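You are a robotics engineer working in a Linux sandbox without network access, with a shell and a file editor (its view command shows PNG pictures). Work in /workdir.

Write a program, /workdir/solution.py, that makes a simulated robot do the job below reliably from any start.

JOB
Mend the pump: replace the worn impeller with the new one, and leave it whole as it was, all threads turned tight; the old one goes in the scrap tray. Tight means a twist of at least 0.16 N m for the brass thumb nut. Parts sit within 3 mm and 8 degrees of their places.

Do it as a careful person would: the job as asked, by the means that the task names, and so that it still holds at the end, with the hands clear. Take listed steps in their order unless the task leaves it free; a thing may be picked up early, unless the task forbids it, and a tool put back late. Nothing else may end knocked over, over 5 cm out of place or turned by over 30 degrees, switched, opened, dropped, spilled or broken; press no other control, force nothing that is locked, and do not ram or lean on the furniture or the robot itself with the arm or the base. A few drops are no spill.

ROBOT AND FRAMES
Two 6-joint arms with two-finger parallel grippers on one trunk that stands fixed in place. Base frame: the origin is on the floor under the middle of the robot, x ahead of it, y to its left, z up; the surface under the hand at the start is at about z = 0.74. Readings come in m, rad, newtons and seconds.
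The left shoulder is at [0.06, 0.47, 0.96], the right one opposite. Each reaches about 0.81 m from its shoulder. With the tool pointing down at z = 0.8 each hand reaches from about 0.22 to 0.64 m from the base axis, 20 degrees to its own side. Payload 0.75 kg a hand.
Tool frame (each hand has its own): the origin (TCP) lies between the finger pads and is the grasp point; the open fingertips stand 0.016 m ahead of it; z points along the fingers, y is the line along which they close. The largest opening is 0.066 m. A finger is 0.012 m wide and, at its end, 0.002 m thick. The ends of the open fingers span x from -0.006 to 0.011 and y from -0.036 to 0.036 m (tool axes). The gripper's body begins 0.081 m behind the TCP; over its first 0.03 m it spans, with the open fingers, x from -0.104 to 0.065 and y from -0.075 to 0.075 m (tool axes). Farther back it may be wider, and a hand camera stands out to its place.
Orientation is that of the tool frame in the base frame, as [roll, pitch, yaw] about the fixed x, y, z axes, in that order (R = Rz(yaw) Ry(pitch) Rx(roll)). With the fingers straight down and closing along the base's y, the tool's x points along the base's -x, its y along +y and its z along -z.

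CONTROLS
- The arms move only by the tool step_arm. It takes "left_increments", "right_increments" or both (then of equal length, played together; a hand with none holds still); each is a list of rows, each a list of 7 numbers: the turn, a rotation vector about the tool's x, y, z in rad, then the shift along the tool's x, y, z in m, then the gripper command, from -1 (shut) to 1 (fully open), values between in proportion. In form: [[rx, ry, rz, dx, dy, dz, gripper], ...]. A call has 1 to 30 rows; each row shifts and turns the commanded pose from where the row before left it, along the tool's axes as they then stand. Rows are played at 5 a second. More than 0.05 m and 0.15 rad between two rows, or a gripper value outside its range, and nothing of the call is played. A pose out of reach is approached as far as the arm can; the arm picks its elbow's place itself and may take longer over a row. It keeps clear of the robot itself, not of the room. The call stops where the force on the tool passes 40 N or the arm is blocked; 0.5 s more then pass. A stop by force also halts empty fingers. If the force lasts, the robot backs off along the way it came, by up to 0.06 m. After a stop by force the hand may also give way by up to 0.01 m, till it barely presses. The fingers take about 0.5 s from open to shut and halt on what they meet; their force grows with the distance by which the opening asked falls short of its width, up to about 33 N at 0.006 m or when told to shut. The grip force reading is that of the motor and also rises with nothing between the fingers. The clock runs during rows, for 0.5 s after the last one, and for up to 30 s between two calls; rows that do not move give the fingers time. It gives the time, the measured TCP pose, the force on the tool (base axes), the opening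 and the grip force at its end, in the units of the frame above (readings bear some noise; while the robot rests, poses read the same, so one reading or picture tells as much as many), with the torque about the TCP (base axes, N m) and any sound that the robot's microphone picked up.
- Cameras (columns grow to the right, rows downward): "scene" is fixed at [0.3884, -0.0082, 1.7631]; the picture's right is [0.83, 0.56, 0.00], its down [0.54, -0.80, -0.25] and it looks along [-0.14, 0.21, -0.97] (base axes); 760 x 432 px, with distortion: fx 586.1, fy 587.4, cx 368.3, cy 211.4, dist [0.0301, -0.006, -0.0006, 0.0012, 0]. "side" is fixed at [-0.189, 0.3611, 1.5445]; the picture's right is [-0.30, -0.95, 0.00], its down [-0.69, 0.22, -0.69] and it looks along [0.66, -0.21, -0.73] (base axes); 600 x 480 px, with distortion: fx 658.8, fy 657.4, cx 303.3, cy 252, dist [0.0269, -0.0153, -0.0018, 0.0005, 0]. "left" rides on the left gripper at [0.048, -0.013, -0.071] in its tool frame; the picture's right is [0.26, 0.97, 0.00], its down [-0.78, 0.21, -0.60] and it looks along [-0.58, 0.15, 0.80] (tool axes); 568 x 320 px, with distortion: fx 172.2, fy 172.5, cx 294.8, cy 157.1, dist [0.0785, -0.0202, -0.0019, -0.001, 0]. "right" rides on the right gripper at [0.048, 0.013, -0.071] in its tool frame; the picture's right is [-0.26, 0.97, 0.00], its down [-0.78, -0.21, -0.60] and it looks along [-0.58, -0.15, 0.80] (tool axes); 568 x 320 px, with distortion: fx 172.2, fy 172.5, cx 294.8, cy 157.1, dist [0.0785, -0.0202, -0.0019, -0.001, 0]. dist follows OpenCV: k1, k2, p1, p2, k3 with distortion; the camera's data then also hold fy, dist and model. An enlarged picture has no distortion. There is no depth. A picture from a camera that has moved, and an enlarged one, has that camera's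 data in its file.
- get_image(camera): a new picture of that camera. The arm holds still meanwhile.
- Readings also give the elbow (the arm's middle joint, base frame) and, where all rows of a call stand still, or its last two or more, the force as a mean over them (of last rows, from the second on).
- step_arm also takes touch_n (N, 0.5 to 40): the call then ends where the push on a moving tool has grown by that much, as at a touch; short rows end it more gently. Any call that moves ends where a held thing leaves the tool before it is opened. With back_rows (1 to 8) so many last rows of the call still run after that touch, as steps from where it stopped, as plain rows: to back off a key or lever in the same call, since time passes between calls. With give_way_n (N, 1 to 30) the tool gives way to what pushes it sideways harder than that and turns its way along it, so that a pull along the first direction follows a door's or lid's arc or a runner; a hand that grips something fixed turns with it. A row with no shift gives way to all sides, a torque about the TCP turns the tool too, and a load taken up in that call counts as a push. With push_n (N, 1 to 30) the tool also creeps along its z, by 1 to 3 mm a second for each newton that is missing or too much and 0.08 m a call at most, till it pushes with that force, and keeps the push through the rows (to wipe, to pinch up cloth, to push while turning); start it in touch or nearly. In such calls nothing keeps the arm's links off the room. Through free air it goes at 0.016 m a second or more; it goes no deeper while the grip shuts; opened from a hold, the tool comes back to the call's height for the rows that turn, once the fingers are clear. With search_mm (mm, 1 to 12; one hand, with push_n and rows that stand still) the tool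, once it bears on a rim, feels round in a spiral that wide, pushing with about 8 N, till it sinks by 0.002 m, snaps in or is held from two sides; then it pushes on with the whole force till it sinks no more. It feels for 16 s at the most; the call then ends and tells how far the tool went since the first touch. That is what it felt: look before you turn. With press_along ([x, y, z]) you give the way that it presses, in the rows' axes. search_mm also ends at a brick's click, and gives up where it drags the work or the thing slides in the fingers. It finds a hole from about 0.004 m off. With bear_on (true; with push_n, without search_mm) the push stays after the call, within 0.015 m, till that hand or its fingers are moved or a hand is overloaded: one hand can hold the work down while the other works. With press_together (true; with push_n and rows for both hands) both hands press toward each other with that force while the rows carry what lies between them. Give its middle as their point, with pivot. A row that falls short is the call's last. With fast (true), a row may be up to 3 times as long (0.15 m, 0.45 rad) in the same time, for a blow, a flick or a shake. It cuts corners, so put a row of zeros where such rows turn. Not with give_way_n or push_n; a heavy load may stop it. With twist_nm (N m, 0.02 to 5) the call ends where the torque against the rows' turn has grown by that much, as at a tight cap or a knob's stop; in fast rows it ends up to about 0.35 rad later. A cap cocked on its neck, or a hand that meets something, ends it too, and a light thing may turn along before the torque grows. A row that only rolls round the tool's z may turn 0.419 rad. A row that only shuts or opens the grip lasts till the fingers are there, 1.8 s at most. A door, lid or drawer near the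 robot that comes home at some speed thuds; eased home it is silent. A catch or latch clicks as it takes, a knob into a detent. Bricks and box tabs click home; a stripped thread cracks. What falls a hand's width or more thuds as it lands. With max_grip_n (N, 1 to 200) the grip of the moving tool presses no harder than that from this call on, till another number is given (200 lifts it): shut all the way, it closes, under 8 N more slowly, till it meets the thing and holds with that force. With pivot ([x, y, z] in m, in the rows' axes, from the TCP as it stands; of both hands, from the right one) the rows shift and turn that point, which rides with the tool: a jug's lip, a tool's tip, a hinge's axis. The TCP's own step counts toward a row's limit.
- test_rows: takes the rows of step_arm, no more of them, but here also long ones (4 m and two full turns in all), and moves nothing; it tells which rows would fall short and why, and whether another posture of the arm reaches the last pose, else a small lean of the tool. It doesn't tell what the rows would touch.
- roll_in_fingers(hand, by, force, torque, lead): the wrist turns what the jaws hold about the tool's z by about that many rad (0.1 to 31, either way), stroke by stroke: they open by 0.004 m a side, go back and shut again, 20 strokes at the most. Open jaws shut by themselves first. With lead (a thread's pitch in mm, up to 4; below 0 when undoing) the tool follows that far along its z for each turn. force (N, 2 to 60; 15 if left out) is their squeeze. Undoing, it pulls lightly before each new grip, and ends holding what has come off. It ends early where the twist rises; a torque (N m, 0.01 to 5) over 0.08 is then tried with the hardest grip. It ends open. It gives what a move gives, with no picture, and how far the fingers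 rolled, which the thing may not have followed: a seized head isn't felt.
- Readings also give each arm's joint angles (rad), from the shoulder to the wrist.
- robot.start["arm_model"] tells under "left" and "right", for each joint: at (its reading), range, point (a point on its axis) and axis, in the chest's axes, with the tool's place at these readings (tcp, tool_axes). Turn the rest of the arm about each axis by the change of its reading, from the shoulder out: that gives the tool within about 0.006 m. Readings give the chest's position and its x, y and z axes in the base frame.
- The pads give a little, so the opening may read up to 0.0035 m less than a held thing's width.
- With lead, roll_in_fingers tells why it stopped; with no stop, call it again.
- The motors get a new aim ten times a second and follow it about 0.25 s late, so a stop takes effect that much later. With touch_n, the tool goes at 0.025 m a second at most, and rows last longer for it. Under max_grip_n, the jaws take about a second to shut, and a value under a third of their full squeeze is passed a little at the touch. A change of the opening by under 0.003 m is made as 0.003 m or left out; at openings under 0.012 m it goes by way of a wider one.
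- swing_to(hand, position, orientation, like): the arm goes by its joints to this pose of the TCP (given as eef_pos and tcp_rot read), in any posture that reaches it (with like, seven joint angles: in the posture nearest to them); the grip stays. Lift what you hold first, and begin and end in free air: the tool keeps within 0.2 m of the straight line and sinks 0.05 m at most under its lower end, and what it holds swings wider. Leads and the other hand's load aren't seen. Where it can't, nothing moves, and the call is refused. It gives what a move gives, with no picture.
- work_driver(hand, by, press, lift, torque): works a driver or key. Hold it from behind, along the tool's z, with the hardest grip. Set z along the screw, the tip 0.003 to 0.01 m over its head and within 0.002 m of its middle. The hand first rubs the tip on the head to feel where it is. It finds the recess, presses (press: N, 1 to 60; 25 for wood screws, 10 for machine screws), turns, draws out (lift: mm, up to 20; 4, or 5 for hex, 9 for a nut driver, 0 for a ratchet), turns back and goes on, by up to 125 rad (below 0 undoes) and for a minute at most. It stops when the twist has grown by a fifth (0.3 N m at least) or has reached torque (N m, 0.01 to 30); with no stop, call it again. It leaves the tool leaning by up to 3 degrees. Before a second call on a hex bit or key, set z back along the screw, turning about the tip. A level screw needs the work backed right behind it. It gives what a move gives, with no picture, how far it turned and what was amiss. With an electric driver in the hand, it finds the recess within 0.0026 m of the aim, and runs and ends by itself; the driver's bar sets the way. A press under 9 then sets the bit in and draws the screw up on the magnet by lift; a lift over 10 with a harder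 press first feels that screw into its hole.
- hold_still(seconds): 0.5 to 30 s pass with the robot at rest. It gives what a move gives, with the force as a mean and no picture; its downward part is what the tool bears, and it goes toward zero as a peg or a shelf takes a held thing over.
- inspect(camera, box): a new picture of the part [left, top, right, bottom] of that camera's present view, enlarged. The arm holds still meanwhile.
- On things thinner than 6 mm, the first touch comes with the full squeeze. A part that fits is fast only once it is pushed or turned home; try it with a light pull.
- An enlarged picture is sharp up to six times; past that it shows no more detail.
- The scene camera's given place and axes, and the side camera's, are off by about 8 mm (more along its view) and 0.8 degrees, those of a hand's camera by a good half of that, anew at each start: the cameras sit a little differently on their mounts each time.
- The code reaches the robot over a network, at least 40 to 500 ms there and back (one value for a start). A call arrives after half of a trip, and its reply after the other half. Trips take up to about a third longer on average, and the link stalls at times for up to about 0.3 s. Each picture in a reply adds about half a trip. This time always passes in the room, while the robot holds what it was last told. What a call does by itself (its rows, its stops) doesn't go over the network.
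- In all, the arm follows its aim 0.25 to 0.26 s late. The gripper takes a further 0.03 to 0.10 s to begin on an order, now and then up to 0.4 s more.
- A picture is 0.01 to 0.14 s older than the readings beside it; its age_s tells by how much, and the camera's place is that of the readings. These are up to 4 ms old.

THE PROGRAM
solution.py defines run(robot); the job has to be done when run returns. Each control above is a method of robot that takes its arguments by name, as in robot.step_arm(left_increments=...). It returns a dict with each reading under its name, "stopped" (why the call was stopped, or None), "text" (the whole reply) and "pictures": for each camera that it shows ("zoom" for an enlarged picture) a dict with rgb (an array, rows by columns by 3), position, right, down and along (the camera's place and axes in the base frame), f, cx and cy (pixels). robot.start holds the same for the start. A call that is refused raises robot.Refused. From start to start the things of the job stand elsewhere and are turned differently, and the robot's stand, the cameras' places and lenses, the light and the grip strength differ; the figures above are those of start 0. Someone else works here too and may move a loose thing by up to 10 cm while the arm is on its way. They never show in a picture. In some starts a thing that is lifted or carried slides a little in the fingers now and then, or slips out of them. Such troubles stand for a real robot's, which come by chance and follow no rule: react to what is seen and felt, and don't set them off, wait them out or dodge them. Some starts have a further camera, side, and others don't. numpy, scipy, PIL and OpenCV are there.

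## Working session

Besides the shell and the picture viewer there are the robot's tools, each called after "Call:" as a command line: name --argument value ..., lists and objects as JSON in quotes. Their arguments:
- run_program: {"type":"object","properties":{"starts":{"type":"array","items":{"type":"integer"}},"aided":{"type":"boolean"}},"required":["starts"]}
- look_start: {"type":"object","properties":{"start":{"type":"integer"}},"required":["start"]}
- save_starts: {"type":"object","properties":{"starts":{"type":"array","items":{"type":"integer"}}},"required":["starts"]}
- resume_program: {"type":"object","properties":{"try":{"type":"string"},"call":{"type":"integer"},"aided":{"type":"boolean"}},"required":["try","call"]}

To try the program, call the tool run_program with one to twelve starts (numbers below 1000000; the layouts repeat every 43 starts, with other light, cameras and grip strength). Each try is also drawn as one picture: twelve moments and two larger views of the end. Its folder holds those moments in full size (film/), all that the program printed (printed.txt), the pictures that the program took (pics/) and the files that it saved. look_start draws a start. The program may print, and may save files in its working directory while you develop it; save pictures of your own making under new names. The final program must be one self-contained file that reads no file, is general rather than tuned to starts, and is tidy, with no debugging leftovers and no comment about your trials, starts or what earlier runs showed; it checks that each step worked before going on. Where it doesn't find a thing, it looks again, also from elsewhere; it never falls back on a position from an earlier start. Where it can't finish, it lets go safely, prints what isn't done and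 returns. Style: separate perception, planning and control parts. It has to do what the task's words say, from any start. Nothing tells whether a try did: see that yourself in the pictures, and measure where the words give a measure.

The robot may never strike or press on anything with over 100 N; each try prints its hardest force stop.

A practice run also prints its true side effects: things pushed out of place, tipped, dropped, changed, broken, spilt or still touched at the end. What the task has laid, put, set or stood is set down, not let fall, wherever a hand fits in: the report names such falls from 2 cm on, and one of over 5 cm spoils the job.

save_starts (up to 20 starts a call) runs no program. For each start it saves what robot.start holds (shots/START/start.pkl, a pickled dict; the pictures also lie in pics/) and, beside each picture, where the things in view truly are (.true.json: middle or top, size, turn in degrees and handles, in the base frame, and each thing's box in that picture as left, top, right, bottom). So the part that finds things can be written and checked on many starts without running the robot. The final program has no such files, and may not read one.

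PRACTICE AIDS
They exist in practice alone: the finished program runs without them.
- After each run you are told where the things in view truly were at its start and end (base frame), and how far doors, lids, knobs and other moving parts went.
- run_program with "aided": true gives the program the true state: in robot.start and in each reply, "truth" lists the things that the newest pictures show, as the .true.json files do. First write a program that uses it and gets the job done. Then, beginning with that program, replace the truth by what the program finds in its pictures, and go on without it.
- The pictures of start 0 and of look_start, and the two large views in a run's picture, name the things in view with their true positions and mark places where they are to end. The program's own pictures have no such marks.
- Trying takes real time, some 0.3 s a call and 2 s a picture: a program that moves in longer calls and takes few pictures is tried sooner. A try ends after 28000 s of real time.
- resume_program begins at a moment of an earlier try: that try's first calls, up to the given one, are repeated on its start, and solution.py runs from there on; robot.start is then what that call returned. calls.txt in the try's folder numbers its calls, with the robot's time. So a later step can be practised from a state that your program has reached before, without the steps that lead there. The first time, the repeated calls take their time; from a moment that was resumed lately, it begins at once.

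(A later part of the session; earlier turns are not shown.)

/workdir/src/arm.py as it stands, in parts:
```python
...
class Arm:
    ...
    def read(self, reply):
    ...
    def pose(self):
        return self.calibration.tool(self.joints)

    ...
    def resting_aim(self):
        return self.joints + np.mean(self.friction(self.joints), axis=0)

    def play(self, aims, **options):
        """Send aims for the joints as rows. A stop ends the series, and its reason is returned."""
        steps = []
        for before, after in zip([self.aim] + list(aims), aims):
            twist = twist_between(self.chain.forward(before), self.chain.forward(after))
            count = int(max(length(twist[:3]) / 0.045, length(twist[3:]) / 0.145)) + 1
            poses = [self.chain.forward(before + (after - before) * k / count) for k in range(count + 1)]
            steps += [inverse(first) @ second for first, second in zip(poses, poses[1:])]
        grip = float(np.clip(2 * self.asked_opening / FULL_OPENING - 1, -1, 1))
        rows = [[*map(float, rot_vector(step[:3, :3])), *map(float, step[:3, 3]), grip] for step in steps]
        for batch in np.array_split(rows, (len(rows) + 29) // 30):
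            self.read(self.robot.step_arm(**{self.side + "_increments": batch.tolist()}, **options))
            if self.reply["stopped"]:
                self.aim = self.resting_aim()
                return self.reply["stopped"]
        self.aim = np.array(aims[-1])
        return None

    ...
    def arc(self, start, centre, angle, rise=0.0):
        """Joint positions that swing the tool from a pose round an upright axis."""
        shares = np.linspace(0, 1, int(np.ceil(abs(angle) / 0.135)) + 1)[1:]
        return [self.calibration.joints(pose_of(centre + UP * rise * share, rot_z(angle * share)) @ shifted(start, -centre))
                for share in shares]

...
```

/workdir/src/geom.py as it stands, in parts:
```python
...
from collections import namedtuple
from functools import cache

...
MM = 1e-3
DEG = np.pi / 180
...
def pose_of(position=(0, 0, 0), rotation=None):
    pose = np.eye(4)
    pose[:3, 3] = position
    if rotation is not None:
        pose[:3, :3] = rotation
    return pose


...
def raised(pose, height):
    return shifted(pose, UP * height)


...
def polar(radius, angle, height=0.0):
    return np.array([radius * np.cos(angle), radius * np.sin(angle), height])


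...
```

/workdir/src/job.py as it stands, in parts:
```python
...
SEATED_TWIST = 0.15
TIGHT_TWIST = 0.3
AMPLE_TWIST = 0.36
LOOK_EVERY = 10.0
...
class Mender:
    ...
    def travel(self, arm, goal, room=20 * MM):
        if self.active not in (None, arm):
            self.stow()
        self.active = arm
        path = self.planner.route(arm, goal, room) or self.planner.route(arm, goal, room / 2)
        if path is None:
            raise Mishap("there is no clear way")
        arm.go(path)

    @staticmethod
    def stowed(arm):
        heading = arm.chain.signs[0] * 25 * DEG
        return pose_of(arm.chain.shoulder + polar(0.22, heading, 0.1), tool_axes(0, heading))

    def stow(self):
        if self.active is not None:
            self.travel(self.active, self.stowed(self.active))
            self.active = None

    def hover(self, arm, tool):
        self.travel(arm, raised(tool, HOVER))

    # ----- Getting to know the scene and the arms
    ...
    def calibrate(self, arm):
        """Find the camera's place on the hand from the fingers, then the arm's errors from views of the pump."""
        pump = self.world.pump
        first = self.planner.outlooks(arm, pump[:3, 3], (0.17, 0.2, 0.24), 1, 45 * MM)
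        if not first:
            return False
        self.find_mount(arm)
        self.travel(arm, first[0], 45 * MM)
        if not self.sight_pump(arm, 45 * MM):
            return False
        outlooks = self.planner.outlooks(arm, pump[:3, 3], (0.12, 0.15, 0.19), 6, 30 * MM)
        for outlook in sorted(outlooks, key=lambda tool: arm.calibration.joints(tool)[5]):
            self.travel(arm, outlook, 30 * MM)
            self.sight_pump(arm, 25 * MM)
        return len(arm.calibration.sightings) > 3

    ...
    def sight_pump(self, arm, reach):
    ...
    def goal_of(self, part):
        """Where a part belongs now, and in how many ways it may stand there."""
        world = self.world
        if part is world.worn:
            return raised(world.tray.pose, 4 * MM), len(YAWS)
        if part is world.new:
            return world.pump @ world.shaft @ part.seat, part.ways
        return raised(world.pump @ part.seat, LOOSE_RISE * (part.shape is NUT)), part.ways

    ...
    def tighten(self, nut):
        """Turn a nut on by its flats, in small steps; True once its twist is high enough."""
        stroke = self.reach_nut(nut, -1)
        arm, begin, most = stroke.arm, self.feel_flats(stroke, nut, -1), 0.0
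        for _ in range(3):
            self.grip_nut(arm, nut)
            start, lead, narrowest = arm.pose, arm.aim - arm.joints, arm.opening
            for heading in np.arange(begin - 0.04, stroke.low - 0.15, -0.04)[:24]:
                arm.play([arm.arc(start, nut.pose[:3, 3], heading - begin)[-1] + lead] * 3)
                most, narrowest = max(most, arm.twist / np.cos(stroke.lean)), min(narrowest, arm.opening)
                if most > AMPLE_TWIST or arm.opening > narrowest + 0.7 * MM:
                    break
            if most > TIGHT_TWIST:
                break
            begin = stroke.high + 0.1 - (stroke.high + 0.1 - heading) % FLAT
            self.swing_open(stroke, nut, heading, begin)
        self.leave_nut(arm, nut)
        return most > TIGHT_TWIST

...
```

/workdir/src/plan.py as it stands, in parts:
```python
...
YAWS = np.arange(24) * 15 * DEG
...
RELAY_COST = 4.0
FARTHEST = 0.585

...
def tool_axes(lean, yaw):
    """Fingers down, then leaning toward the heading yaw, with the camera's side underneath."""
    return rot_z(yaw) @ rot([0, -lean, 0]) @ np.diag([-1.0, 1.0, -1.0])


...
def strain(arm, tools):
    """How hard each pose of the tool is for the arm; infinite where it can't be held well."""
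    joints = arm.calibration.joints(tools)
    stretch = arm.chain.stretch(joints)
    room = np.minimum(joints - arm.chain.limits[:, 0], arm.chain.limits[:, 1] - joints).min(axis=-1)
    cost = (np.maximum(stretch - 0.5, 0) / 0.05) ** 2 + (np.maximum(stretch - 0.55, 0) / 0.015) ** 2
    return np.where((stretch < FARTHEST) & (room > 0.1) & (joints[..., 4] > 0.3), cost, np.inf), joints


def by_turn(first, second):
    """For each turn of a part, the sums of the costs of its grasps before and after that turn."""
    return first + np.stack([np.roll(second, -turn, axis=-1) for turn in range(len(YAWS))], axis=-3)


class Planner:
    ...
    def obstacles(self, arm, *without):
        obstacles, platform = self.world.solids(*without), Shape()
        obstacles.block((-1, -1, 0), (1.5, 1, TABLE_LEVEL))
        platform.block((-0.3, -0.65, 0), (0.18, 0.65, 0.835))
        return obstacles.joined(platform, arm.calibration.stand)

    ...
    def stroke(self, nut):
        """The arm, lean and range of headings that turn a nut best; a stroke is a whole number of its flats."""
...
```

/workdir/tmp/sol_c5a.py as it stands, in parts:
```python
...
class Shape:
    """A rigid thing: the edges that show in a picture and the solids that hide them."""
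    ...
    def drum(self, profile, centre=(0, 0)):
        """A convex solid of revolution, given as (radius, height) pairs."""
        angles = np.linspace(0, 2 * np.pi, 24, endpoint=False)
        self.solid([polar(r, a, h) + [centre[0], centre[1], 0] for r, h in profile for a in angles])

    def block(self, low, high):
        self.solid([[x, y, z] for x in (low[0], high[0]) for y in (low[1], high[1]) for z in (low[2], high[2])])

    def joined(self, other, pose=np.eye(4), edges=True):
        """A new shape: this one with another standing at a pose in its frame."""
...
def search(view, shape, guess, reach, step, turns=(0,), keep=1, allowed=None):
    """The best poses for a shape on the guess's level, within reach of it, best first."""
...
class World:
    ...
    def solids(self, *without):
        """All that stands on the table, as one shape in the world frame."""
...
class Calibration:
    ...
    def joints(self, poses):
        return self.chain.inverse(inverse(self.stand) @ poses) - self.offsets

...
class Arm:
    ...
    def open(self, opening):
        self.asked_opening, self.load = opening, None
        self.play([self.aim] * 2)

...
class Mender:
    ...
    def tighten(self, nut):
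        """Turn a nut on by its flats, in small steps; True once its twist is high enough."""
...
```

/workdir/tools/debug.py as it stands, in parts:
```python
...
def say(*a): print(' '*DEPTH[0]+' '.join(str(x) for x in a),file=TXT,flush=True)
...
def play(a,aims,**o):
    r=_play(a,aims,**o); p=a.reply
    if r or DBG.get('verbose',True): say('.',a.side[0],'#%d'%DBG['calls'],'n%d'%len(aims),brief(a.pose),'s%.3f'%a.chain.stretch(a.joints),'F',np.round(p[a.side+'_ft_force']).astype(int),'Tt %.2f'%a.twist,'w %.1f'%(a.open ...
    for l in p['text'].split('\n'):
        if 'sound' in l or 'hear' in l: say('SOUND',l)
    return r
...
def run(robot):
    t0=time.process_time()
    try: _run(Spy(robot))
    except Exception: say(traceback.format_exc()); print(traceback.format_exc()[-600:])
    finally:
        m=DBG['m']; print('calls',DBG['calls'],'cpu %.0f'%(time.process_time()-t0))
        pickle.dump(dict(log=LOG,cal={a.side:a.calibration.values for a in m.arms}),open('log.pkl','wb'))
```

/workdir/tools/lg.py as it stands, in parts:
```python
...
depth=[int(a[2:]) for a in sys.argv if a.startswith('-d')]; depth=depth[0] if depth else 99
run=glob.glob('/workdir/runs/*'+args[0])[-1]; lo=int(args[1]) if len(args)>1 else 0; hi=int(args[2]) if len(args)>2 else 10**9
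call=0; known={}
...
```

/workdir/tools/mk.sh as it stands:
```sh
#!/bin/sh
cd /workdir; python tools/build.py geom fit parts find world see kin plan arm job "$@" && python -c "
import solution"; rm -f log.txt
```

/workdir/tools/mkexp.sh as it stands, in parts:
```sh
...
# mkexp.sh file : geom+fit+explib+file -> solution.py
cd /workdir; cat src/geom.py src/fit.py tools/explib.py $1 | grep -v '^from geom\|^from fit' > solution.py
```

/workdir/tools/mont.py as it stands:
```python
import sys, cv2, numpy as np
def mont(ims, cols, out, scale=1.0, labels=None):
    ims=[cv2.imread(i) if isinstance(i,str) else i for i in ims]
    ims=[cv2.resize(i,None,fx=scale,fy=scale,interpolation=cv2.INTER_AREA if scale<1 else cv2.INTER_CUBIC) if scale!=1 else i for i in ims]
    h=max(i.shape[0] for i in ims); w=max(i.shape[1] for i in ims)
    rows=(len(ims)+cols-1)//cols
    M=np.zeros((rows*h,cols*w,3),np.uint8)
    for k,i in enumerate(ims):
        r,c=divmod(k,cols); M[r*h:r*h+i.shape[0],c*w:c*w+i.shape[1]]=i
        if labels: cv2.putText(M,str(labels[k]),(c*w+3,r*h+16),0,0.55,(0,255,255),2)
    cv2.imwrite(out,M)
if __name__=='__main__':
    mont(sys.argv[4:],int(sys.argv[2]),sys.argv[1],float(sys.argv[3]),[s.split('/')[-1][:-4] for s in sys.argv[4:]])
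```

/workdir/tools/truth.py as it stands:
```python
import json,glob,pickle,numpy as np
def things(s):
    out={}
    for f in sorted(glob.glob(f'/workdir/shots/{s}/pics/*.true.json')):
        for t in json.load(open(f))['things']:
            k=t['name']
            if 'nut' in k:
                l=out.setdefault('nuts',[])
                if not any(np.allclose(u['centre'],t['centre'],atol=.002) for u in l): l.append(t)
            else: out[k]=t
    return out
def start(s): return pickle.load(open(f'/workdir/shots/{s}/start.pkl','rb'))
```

```bash
cd /workdir && python tools/lg.py 023_start5 1106 1245 -d2 | cut -c1-150 | head -20; grep -n 'truth brass' runs/023_start5/log.txt | awk -F'[(,]' '$2<0.33 && $3<0.06 {print}' | awk '{k=$5 $6 $7 $9; if(k!=p) print; p=k}' | head -20
```

```text
  > is_home  new impeller #1106
  < is_home True
 < bring None 4s
 > bring  cover #1106
  > carry  cover [424.3 -16.1 844.0 y-0 t0.0] 1 False #1106
  < carry Carry(1.257 left [-0.8 0.8 57.8 y-45 t25.0] None)
  > pick  cover Carry(1.257 left [-0.8 0.8 57.8 y-45 t25.0] None) #1106
  < pick True 7s
  > deliver  left Carry(1.257 left [-0.8 0.8 57.8 y-45 t25.0] None) #1121
  < deliver True
  > is_home  cover #1158
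  < is_home True
 < bring None 9s
 > bring  nut 1 #1158
  > carry  nut 1 [476.3 -16.3 858.0 y-0 t0.0] 24 False #1158
  < carry Carry(2.347 left [-1.5 1.5 39.8 y-45 t30.0] None)
  > pick  nut 1 Carry(2.347 left [-1.5 1.5 39.8 y-45 t30.0] None) #1158
     !! locate Lost the nut 1 is not where it was
    !! come_down Lost the nut 1 is not where it was
   !! pick Lost the nut 1 is not where it was
900:     truth brass thumb nu (0.295, 0.02, 0.784) 99.0 1
903:    truth brass thumb nu (0.294, 0.023, 0.762) 98.0 1
907:    truth brass thumb nu (0.293, 0.021, 0.762) 98.0 1
910:     truth brass thumb nu (0.293, 0.025, 0.759) 99.0 0
914:     truth brass thumb nu (0.292, 0.022, 0.758) 98.0 0
916:     truth brass thumb nu (0.294, 0.021, 0.757) 98.0 1
920:     truth brass thumb nu (0.294, 0.021, 0.757) 99.0 1
925:     truth brass thumb nu (0.294, 0.02, 0.757) 98.0 1
1949:    truth brass thumb nu (0.266, -0.041, 0.757) 100.0 42
1951:    truth brass thumb nu (0.27, -0.03, 0.75) 130.0 78
```

```bash
cd /workdir && sed -n '1930,1962p' runs/023_start5/log.txt | cut -c1-160; cat tools/vis.py | head -40
```

```text
     > locate  left cover 0.006 #1157
      fit 103 cover sup 0.77 n 554  [424.9 -15.2 844.2 y0 t0.1] moved [-0.   0.6  0.3  0.1  0.   0.1]
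  < deliver True 
  > is_home  cover #1158
  < is_home True 
 < bring None 9s
 > bring  nut 1 #1158
  > carry  nut 1 [476.3 -16.3 858.0 y-0 t0.0] 24 False #1158
  < carry Carry(2.347 left [-1.5 1.5 39.8 y-45 t30.0] None) 
  > pick  nut 1 Carry(2.347 left [-1.5 1.5 39.8 y-45 t30.0] None) #1158
   . l #1159 n2 [423.7 -13.4 941.3 y-45 t25.3] s0.529 F [ 2 -4 -4] Tt -0.02 w 32.2 
   > travel  left [288.8 7.3 825.5 y-90 t30.0] #1159
    . l #1161 n34 [288.2 4.5 826.5 y-91 t30.2] s0.416 F [ 2 -3  5] Tt -0.06 w 32.2 
   > locate  left nut 1 0.018 3.142 #1161
    fit 104 nut sup 0.68 n 171  [288.6 4.8 740.6 y-45 t0.4] moved [-0.2 -0.4 -0.1  0.4  0.1  0. ]
   > come_down  left nut 1 [-1.5 1.5 39.8 y-45 t30.0] #1162
    . l #1163 n4 [289.5 8.4 797.2 y-90 t29.6] s0.413 F [ 1 -2  4] Tt -0.09 w 32.2 
    . l #1164 n3 [289.0 8.2 796.4 y-90 t29.9] s0.413 F [-1  1  4] Tt -0.04 w 32.2 
    . l #1165 n3 [290.0 7.0 800.2 y-90 t30.3] s0.412 F [ 6 -8 -7] Tt 0.04 w 32.2 
    truth brass thumb nu (0.266, -0.041, 0.757) 100.0 42
    . l #1166 n3 [288.0 7.5 795.4 y-90 t30.1] s0.412 F [-1  2  4] Tt -0.08 w 32.2 
    truth brass thumb nu (0.27, -0.03, 0.75) 130.0 78
    truth brass thumb nu (0.278, 0.101, 0.756) -158.0 0
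    truth brass thumb nu (0.455, -0.134, 0.756) 161.0 0
    . l #1167 n3 [287.8 6.7 798.7 y-90 t30.2] s0.412 F [ 5 -8 -7] Tt -0.03 w 32.2 
    . l #1168 n2 [287.7 6.5 798.9 y-90 t30.3] s0.412 F [-4  4  1] Tt -0.00 w 32.2 
    . l #1169 n6 [289.7 7.0 779.5 y-90 t30.2] s0.412 F [-6  8  5] Tt -0.03 w 32.2 
    . l #1170 n3 [289.3 6.2 780.8 y-90 t30.4] s0.413 F [-1  0 -7] Tt 0.01 w 32.2 
    . l #1171 n3 [289.6 7.0 782.0 y-90 t30.1] s0.413 F [ 1  0 -8] Tt 0.05 w 32.2 
    . l #1172 n3 [288.4 6.5 779.1 y-90 t30.1] s0.413 F [-6  8  4] Tt 0.04 w 32.2 
    . l #1173 n3 [288.8 5.3 782.8 y-90 t30.5] s0.413 F [ 2 -5 -7] Tt -0.04 w 32.2 
    . l #1174 n3 [288.3 7.2 779.6 y-90 t29.9] s0.414 F [-2  3  5] Tt -0.04 w 32.2 
    . l #1175 n2 [289.0 8.1 779.2 y-90 t29.6] s0.414 F [ 1 -2 -1] Tt 0.06 w 32.2 
import sys,json,cv2,numpy as np,pickle
sys.path[:0]=['/workdir/src','/workdir/tools']
np.set_printoptions(suppress=True,linewidth=200,precision=4)
from mont import mont
def loadpic(path):
    d=json.load(open(path[:-4]+'.json')); d['rgb']=cv2.imread(path)[:,:,::-1]; return d
def draw(view,fits,scale=2,gamma=0.7,k=0):
    from geom import apply
    im=((view.rgb[:,:,::-1]/255.)**gamma*255).astype(np.uint8)
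    im=cv2.resize(im,None,fx=scale,fy=scale,interpolation=cv2.INTER_CUBIC)
    for f in fits:
        for s in f.searches:
            if s.view is not view: continue
            px=view.project(apply(f.pose,s.points)); w=s.match(f.pose,1.5)[2]
            for p,ww in zip(px,w):
                x,y=((p+.5)*scale-.5); 
                cv2.circle(im,(int(x*16),int(y*16)),14,(0,255,0) if ww>.3 else (0,0,255),-1,cv2.LINE_AA,4)
    return im
def logview(e):
    from fit import View
    from geom import pose_of
    G=e['given']; v=View(dict(rgb=e['rgb'],f=e['focal'][0],fy=e['focal'][1],cx=e['centre'][0]+.5,cy=e['centre'][1]+.5,dist=e['dist'],position=G[:3,3],right=G[:3,0],down=G[:3,1],along=G[:3,2]),e['pose']); v.joints=e['joints']; return v
def loadlog(run): return pickle.load(open(f'/workdir/runs/{run}/log.pkl','rb'))
def rectify(v,pose,z,half,res):
    from geom import apply
    g=np.arange(-half,half,res); X,Y=np.meshgrid(g,-g); P=apply(pose,np.stack([X,Y,0*X+z],-1)); im=v.sample(v.rgb[:,:,::-1].copy(),v.project(P))
    for t in np.arange(-int(half/.005),int(half/.005)+1)*.005:
        k=int(round((t+half)/res)); 
        if k<len(g): im[k,::6]=(255,0,0) if t else (0,0,255); im[::6,k]=(255,0,0) if t else (0,0,255)
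    return im
```

```bash
cd /workdir && cat > tools/tight.py <<'EOF'
"""tight.py RUN: twist and opening in each tighten()"""
import sys,re,glob
for name in sys.argv[1:]:
    run=glob.glob('/workdir/runs/*'+name)[-1]; on=False; print(run[14:])
    for l in open(run+'/log.txt'):
        s=l.strip()
        if s.startswith('> tighten') or s.startswith('> run_down'):
            if on: print(' ',head,' '.join(row[-26:]))
            on=True; row=[]; head=s[2:]; d=len(l)-len(l.lstrip())
        elif on and s.startswith('> ') and len(l)-len(l.lstrip())<=d: print(' ',head,' '.join(row[-26:])); on=False
        elif on and s.startswith('< stroke'): head+=' '+' '.join(s.split()[3:])
        elif on and s.startswith('< feel_flats'): row=['flats',s.split()[2]]
        elif on and s.startswith('. '):
            m=re.search(r'y(-?\d+) t.*Tt (\S+) w (\S+)',s)
            if float(m.group(3))<26 and ('tighten' in head or 'STOP' in s): row.append('%s:%s/%s%s'%(m.group(1),m.group(2).replace('0.','.'),m.group(3),'STOP' if 'STOP' in s else ''))
    if on: print(' ',head,' '.join(row[-26:]))
EOF
python tools/tight.py 023_start31 023_start2; for s in 31 2; do python tools/lg.py 023_start$s -d2 | grep '!!\|SOUND\|is_home False\|pick False' | cut -c1-120 | head; done
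```

```text
023_start31
  run_down  nut 1 #896 left 0.3491 4.974 6.545) 0:-.22/21.5STOP
  run_down  nut 2 #1146 left 0 2.88 8.378) 177:-.21/21.5STOP
  run_down  nut 3 #1257 left 0.1745 3.927 7.069) 20:-.31/21.5STOP
  tighten  nut 1 #1366 left 0.3491 4.974 6.545) flats 6.283 -0:-.01/21.5 -1:.21/21.5 -3:.29/21.5 -5:.34/21.5
  tighten  nut 2 #1411 left 0 2.88 8.378) flats 7.828 88:-.01/21.5 87:.25/21.5 85:.24/21.5 83:.32/21.5 81:.31/21.5 78:.39/21.5
  tighten  nut 3 #1447 left 0.1745 3.927 7.069) flats 6.625 20:-.04/21.5 19:.26/21.5 16:.34/21.5 14:.36/21.6
  tighten  nut 1 #1479 left 0.3491 4.974 6.545) flats 6.25 -2:-.07/21.5 -3:.18/21.5 -6:.23/21.5 -7:.29/21.5 -10:.33/21.5 -12:.35/21.6
  tighten  nut 2 #1516 left 0 2.88 8.378) flats 8.436 123:-.04/21.5 122:.33/21.5 120:.42/21.5
  tighten  nut 3 #1553 left 0.1745 3.927 7.069) flats 6.554 15:-.00/21.5 15:.37/21.5
023_start2
  run_down  nut 1 #915 left 0.2618 4.451 6.807) 11:-.17/21.5STOP
  run_down  nut 2 #1071 left 0 2.618 8.116) 179:-.21/21.5STOP
  run_down  nut 3 #1198 left 0.08727 3.927 7.069) -133:-.02/21.5STOP
  tighten  nut 1 #1300 left 0.2618 4.451 6.807) flats 6.517 13:-.05/21.5 12:.20/21.5 10:.22/21.5 7:.24/21.5 5:.31/21.5 3:.30/21.5 1:.32/21.5 -1:.37/21.5
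  tighten  nut 2 #1338 left 0 2.618 8.116) flats 7.872 91:-.05/21.5 90:.34/21.5 88:.40/21.5
  tighten  nut 3 #1375 left 0.08727 3.927 7.069) flats 7.096 46:.01/21.5 45:.31/21.5 43:.34/21.5 41:.45/21.5
  tighten  nut 1 #1410 left 0.2618 4.451 6.807) 30:-.00/22.8 30:.01/22.8 15:-.02/22.8 15:-.05/22.8 0:.00/21.5 0:-.04/21.5
  < is_home False
  < is_home False
  < is_home False
    !! swing_open ValueError number sections must be larger than 0.
   !! feel_flats ValueError number sections must be larger than 0.
  !! tighten ValueError number sections must be larger than 0.
 !! mend ValueError number sections must be larger than 0.
```

```bash
cd /workdir && python tools/lg.py 023_start31 1366 1516 -v -t | grep -v 'fit\|locate\|travel\|reach_nut\|stroke \|come_down' | awk '/truth/{k=$5$6; if(last[k]!=$8){print; last[k]=$8}; next} /^ *\. /{ if ($(NF)<26) print; next} /tighten|leave/{print}' | cut -c1-130; python tools/lg.py 023_start2 | grep -B12 'is_home False' | grep 'is_home\|fit' | cut -c1-150
```

```text
 > tighten  nut 1 #1366
   . l #1385 n2 [540.1 155.8 893.1 y15 t19.7] s0.539 F [ 7 -6  2] Tt -0.03 w 22.8
    . l #1386 n2 [540.0 155.8 893.1 y15 t19.7] s0.539 F [ 5 -4  0] Tt -0.01 w 22.8
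   . l #1392 n2 [539.6 155.9 890.7 y-0 t19.8] s0.525 F [ 4 -4  1] Tt 0.01 w 21.5
    . l #1393 n2 [539.5 155.9 890.7 y-0 t19.8] s0.525 F [ 4 -3  0] Tt -0.05 w 21.5
   . l #1399 n2 [539.5 156.0 892.0 y-15 t19.7] s0.518 F [ 4 -4  0] Tt -0.02 w 22.8
    . l #1400 n2 [539.5 156.0 892.0 y-15 t19.7] s0.518 F [ 3 -2  0] Tt -0.00 w 22.8
  . l #1405 n2 [539.4 155.6 891.4 y-0 t19.9] s0.526 F [ 0  1 -1] Tt -0.01 w 21.5
  . l #1406 n3 [539.6 155.6 891.3 y-1 t19.7] s0.526 F [ 4 -5  2] Tt 0.21 w 21.5
  truth brass thumb nu (0.531, 0.15, 0.868) 110.0 0
  . l #1407 n3 [539.8 155.6 891.3 y-3 t19.9] s0.524 F [ 8 -7  6] Tt 0.29 w 21.5
  truth brass thumb nu (0.531, 0.15, 0.868) 108.0 0
  truth brass thumb nu (0.457, 0.197, 0.868) -160.0 0
  truth brass thumb nu (0.457, 0.103, 0.868) -137.0 0
  . l #1408 n3 [539.8 155.7 891.2 y-5 t19.6] s0.524 F [ 8 -7  6] Tt 0.34 w 21.5
  > leave_nut  left nut 1 #1408
 < tighten True
 > tighten  nut 2 #1411
   . l #1420 n2 [464.6 206.4 889.2 y120 t0.0] s0.493 F [-5  3  0] Tt 0.05 w 22.6
    . l #1421 n2 [464.6 206.4 889.2 y120 t0.0] s0.493 F [-4  1  0] Tt 0.03 w 22.6
   truth brass thumb nu (0.457, 0.197, 0.868) -159.0 0
   . l #1428 n2 [466.2 206.0 889.0 y105 t0.3] s0.496 F [ 0 -1  1] Tt -0.03 w 22.9
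    . l #1429 n2 [466.2 206.0 889.0 y105 t0.3] s0.496 F [-1 -1  0] Tt 0.03 w 22.9
   . l #1434 n2 [466.7 206.7 890.4 y90 t0.0] s0.495 F [ 4 -3  0] Tt -0.06 w 21.5
    . l #1435 n2 [466.7 206.7 890.4 y90 t0.0] s0.495 F [-2  2  0] Tt 0.04 w 21.5
  . l #1439 n2 [466.8 206.8 889.5 y88 t0.1] s0.495 F [ 5 -3  0] Tt -0.01 w 21.5
  truth brass thumb nu (0.457, 0.197, 0.868) -160.0 0
  . l #1440 n3 [466.8 206.8 889.5 y87 t0.1] s0.495 F [-5  3  0] Tt 0.25 w 21.5
  truth brass thumb nu (0.457, 0.197, 0.868) -162.0 0
  . l #1441 n3 [466.9 206.8 889.5 y85 t0.2] s0.495 F [-3  2  0] Tt 0.24 w 21.5
  truth brass thumb nu (0.457, 0.197, 0.868) -164.0 0
  . l #1442 n3 [467.0 206.8 889.5 y83 t0.1] s0.495 F [-2  1  0] Tt 0.32 w 21.5
  truth brass thumb nu (0.457, 0.197, 0.868) -166.0 0
  . l #1443 n3 [467.1 206.9 889.5 y81 t0.2] s0.495 F [-4  3  0] Tt 0.31 w 21.5
  truth brass thumb nu (0.457, 0.197, 0.868) -168.0 0
  . l #1444 n3 [467.5 206.6 889.5 y78 t0.2] s0.495 F [-5  2  0] Tt 0.39 w 21.5
  > leave_nut  left nut 2 #1444
 < tighten True
 > tighten  nut 3 #1447
   . l #1457 n2 [467.5 110.1 891.6 y45 t10.1] s0.554 F [ 3 -4  1] Tt 0.00 w 23.0
    . l #1458 n2 [467.5 110.1 891.5 y45 t10.1] s0.554 F [ 4 -3  0] Tt -0.00 w 23.0
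   . l #1462 n2 [467.7 109.8 891.0 y30 t10.3] s0.545 F [-5  6  0] Tt -0.02 w 22.4
    . l #1463 n2 [467.7 109.8 891.0 y30 t10.3] s0.545 F [0 0 0] Tt -0.01 w 22.4
   . l #1467 n2 [466.8 109.1 892.3 y15 t10.1] s0.538 F [ 2 -3  0] Tt 0.07 w 22.0
    . l #1468 n2 [466.8 109.1 892.3 y15 t10.1] s0.538 F [ 9 -9  2] Tt 0.10 w 22.0
  . l #1473 n2 [468.1 109.4 894.5 y20 t9.9] s0.542 F [ 5 -7  6] Tt -0.04 w 21.5
  truth brass thumb nu (0.457, 0.103, 0.868) -138.0 0
  . l #1474 n3 [468.1 109.4 894.5 y19 t9.7] s0.541 F [ 7 -8  6] Tt 0.26 w 21.5
  truth brass thumb nu (0.457, 0.103, 0.868) -139.0 0
  . l #1475 n3 [468.2 109.4 894.5 y16 t10.0] s0.539 F [  7 -10   7] Tt 0.34 w 21.5
  truth brass thumb nu (0.457, 0.103, 0.868) -141.0 0
  . l #1476 n3 [468.1 109.2 894.5 y14 t9.9] s0.539 F [ 4 -6  6] Tt 0.36 w 21.6
  > leave_nut  left nut 3 #1476
 < tighten True
 > tighten  nut 1 #1479
   . l #1491 n2 [540.6 155.7 892.6 y15 t19.8] s0.539 F [1 0 1] Tt -0.06 w 22.9
    . l #1492 n2 [540.6 155.8 892.6 y15 t19.8] s0.539 F [ 3 -3  2] Tt -0.06 w 22.9
   . l #1496 n2 [539.9 155.8 890.4 y0 t19.9] s0.525 F [ 8 -8  0] Tt -0.06 w 21.8
    . l #1497 n2 [539.9 155.8 890.4 y0 t19.9] s0.525 F [12 -9  2] Tt -0.03 w 21.8
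   . l #1503 n2 [540.4 156.1 892.1 y-15 t20.2] s0.516 F [ 3 -2  0] Tt -0.02 w 22.6
    . l #1504 n2 [540.4 156.1 892.1 y-15 t20.2] s0.516 F [ 4 -2 -1] Tt -0.01 w 22.6
  . l #1508 n2 [540.6 155.9 892.6 y-2 t20.0] s0.525 F [-3  1  0] Tt -0.07 w 21.5
  . l #1509 n3 [541.0 155.9 892.4 y-3 t19.7] s0.525 F [ 7 -6  6] Tt 0.18 w 21.5
  . l #1510 n3 [541.0 155.9 892.5 y-6 t20.0] s0.523 F [ 5 -4  2] Tt 0.23 w 21.5
  truth brass thumb nu (0.531, 0.15, 0.868) 107.0 0
  . l #1511 n3 [541.2 155.8 892.4 y-7 t19.9] s0.523 F [  9 -10   5] Tt 0.29 w 21.5
  truth brass thumb nu (0.531, 0.15, 0.868) 105.0 0
  . l #1512 n3 [541.1 155.8 892.5 y-10 t20.1] s0.520 F [ 4 -4  1] Tt 0.33 w 21.5
  truth brass thumb nu (0.531, 0.15, 0.868) 103.0 0
  . l #1513 n3 [541.4 155.7 892.4 y-12 t19.8] s0.520 F [10 -8  4] Tt 0.35 w 21.6
  > leave_nut  left nut 1 #1513
 < tighten True
 > tighten  nut 2 #1516
    fit 65 imp sup 0.65 n 502 bore 0.82 [437.7 -203.4 779.9 y-74 t0.4] moved [-0.2  0.1  0.1 -0.  -0.   0.3]
      fit 66 imp sup 0.75 n 357 bore 0.88 [437.3 -204.6 743.9 y-74 t0.2] moved [ 2.1 -0.  -1.4  0.  -0.1 -0.1]
  > is_home  worn impeller #633
  < is_home False
    fit 88 imp sup 0.65 n 462 bore 0.80 [376.9 -59.3 776.5 y-15 t0.7] moved [-0.  -0.  -0.1 -0.1  0.1 -0. ]
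      fit 89 imp sup 0.74 n 636 bore 0.88 [375.4 -59.4 740.6 y-15 t0.2] moved [-0.3 -0.1  0.   0.1 -0.2  0.1]
  > is_home  new impeller #704
  < is_home False
```

```bash
cd /workdir && python - <<'EOF'
def sub(path,old,new):
    s=open(path).read(); assert s.count(old)==1,(path,old,s.count(old)); open(path,'w').write(s.replace(old,new))
sub('src/arm.py',"int(np.ceil(abs(angle) / 0.135)) + 1)[1:]","int(abs(angle) / 0.135) + 2)[1:]")
sub('src/arm.py','''            if self.reply["stopped"]:
                self.aim = self.resting_aim()
                return self.reply["stopped"]
''','''            stopped = self.reply["stopped"] or ("out of reach" in self.reply["text"] and "the arm fell short")
            if stopped:
                self.aim = self.resting_aim()
                return stopped
''')
sub('src/plan.py',"FARTHEST = 0.585","NEAREST, FARTHEST = 0.27, 0.585")
sub('src/plan.py','''    return np.where((stretch < FARTHEST) & (room > 0.1) & (joints[..., 4] > 0.3), cost, np.inf), joints''',
'''    possible = (stretch > NEAREST) & (stretch < FARTHEST) & (room > 0.1) & (joints[..., 4] > 0.3)
    return np.where(possible, cost, np.inf), joints''')
sub('src/plan.py','''def by_turn(''','''def stowed(arm):
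    """The pose in which an arm waits, out of the fixed cameras' way."""
    heading = arm.chain.signs[0] * 25 * DEG
    return pose_of(arm.chain.shoulder + polar(0.22, heading, 0.1), tool_axes(0, heading))


def by_turn(''')
sub('src/plan.py','''        obstacles, platform = self.world.solids(*without), Shape()
        obstacles.block((-1, -1, 0), (1.5, 1, TABLE_LEVEL))
        platform.block((-0.3, -0.65, 0), (0.18, 0.65, 0.835))
        return obstacles.joined(platform, arm.calibration.stand)''',
'''        """The table with its things, the robot's stand and shoulders, and the other arm's waiting hand."""
        obstacles, robot = self.world.solids(*without), Shape()
        obstacles.block((-1, -1, 0), (1.5, 1, TABLE_LEVEL))
        robot.block((-0.3, -0.65, 0), (0.18, 0.65, 0.835))
        for side in (-1, 1):
            robot.drum([(0.09, 0.835), (0.09, 1.3)], arm.chain.shoulder * [1, side, 1])
        robot.drum([(0.04, 1.03), (0.11, 1.12), (0.11, 1.35)], stowed(arm)[:3, 3] * [1, -1, 1])
        return obstacles.joined(robot, arm.calibration.stand)''')
sub('src/job.py','''    @staticmethod
    def stowed(arm):
        heading = arm.chain.signs[0] * 25 * DEG
        return pose_of(arm.chain.shoulder + polar(0.22, heading, 0.1), tool_axes(0, heading))

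''','')
s=open('src/job.py').read().replace('self.stowed(','stowed('); open('src/job.py','w').write(s)
sub('src/job.py',"return raised(world.tray.pose, 4 * MM), len(YAWS)","return pose_of([*world.tray.pose[:2, 3], TABLE_LEVEL + 4 * MM], world.tray.pose[:3, :3]), len(YAWS)")
sub('src/job.py','''            start, lead, narrowest = arm.pose, arm.aim - arm.joints, arm.opening
''','''            start, lead, narrowest, before = arm.pose, arm.aim - arm.joints, arm.opening, 0.0
''')
sub('src/job.py','''                most, narrowest = max(most, arm.twist / np.cos(stroke.lean)), min(narrowest, arm.opening)
''','''                most = max(most, (before + arm.twist) / 2 / np.cos(stroke.lean))
                before, narrowest = arm.twist, min(narrowest, arm.opening)
''')
sub('src/job.py',"TIGHT_TWIST = 0.3\nAMPLE_TWIST = 0.36","TIGHT_TWIST = 0.28\nAMPLE_TWIST = 0.38")
sub('src/job.py','''            self.travel(arm, outlook, 30 * MM)
            self.sight_pump(arm, 25 * MM)
''','''            with suppress(Mishap):
                self.travel(arm, outlook, 30 * MM)
                self.sight_pump(arm, 25 * MM)
''')
sub('src/geom.py',"from functools import cache","from contextlib import suppress\nfrom functools import cache")
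sub('tools/debug.py',"        if 'sound' in l or 'hear' in l: say('SOUND',l)","        if 'sound' in l or 'hear' in l or 'out of reach' in l: say('SOUND',l)")
sub('tools/debug.py',"print(traceback.format_exc()[-600:])","print(traceback.format_exc().strip().split('\\n')[-1][:150])")
EOF
tools/mk.sh tools/debug.py; cat tmp/p1.py; python -c "
import pickle,numpy as np
s=pickle.load(open('shots/0/start.pkl','rb')); print(np.round(s['arm_model']['left']['range'],2).tolist())"
```

```text
import sys,time; sys.path[:0]=['/workdir/src','/workdir/tools']
import pickle
from job import *
from truth import things,start
D=pickle.load(open('tmp/stowed.pkl','rb'))
class R: pass
def sim(s):
    st=start(s); t=things(s); r=R(); r.start=st; arms=[Arm(r,x) for x in ('left','right')]
    yaw=(t['worn impeller']['yaw']+90)*DEG; w=World(pose_of([*t['worn impeller']['centre'][:2],.844],rot_z(yaw)))
    P=lambda k,o=90:pose_of([*t[k]['centre'][:2],.74],rot_z((t[k]['yaw']+o)*DEG))
    w.tray.pose=P('scrap tray'); w.new.pose=P('new impeller')
    if 'spa pump leaflet' in t: w.leaflet.pose=P('spa pump leaflet')
    if s in D:
        v=D[s][0]; v.blinds=[]; w.cells,w.room=map_table(v,w.table[:3,3])
    else:
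        g=np.arange(-27,28)*.016; w.cells=w.table[:3,3]+np.stack(np.meshgrid(g,g,[0]),-1).reshape(-1,3); w.room=w.cells[:,0]-.21
    p=Planner(w,arms); m=Mender.__new__(Mender); m.world=w; out=[]; t0=time.time()
    def lean(c): return round(np.degrees(np.arctan2(c.grasp[2,0]*-1,-c.grasp[2,2])))
    def bring(part,park=False):
        for i in range(3):
            c=p.carry(part,*m.goal_of(part),park)
            if c is None: out.append(part.name[:4]+' NONE'); return
            out.append('%s:%s%d %.1f%s'%(part.name[:1]+part.name[-1],c.arm.side[0],lean(c),c.cost,'' if c.spot is None else '@%d,%d'%tuple(c.spot[:2,3]*100)))
            part.pose=m.goal_of(part)[0] if c.spot is None else c.spot
            if park or c.spot is None: return
    c=p.carry(w.cover,*m.goal_of(w.cover),True); p.kept_free=[(w.cover,c.spot[:3,3])] if c else []
    for n in w.nuts:
        k=p.stroke(n); out.append('S%s%d/%d %.1f'%(k.arm.side[0],round(k.lean/DEG),round((k.high-k.low)/DEG),k.cost) if k else 'S NONE'); n.pose=raised(n.pose,.006); bring(n,True)
    bring(w.cover,True); p.kept_free=[]; bring(w.worn); bring(w.new); bring(w.cover)
    for n in w.nuts: bring(n)
    print(s,' | '.join(out),'%.0fs'%(time.time()-t0),flush=True)
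for s in map(int,sys.argv[1:]): sim(s)
[[-3.05, 3.05], [-1.82, 1.22], [0.0, 0.0], [0.03, 3.11], [-3.05, 3.05], [-1.83, 2.2], [-3.05, 3.05]]
```

```bash
cd /workdir && timeout 550 python tmp/p1.py 0 5 21 2>&1 | cut -c1-330
```

```text
0 Sl0/315 2.3 | n1:l-10 4.5@37,18 | Sl0/315 2.2 | n2:l0 4.5@43,24 | Sl0/315 2.2 | n3:l-10 4.9@29,45 | cr:l5 8.2@30,2 | wr:l20 1.1 | nr:l10 0.5 | cr:l5 0.0 | n1:l-10 0.2 | n2:l0 0.0 | n3:l-10 0.2 5s
5 Sl25/45 13.2 | n1:r30 6.8@29,-2 | Sl15/135 4.8 | n2:l15 4.8@29,5 | Sr15/135 4.8 | n3:r15 4.8@45,-13 | cr:l25 6.5@32,23 | wr:r20 1.6 | nr:l25 1.5 | cr:l25 1.4 | n1:r30 2.5 | n2:l15 0.4 | n3:r15 0.4 9s
21 Sl25/90 7.1 | n1:r25 5.8@41,-13 | Sl0/315 2.7 | n2:l10 5.3@25,13 | Sr0/315 2.7 | n3:r10 4.5@33,-13 | cr:l20 5.5@37,21 | wr:r15 0.9 | nr:l10 2.4 | cr:l20 0.7 | n1:r25 1.5 | n2:l10 0.2 | n3:r10 0.2 8s
```

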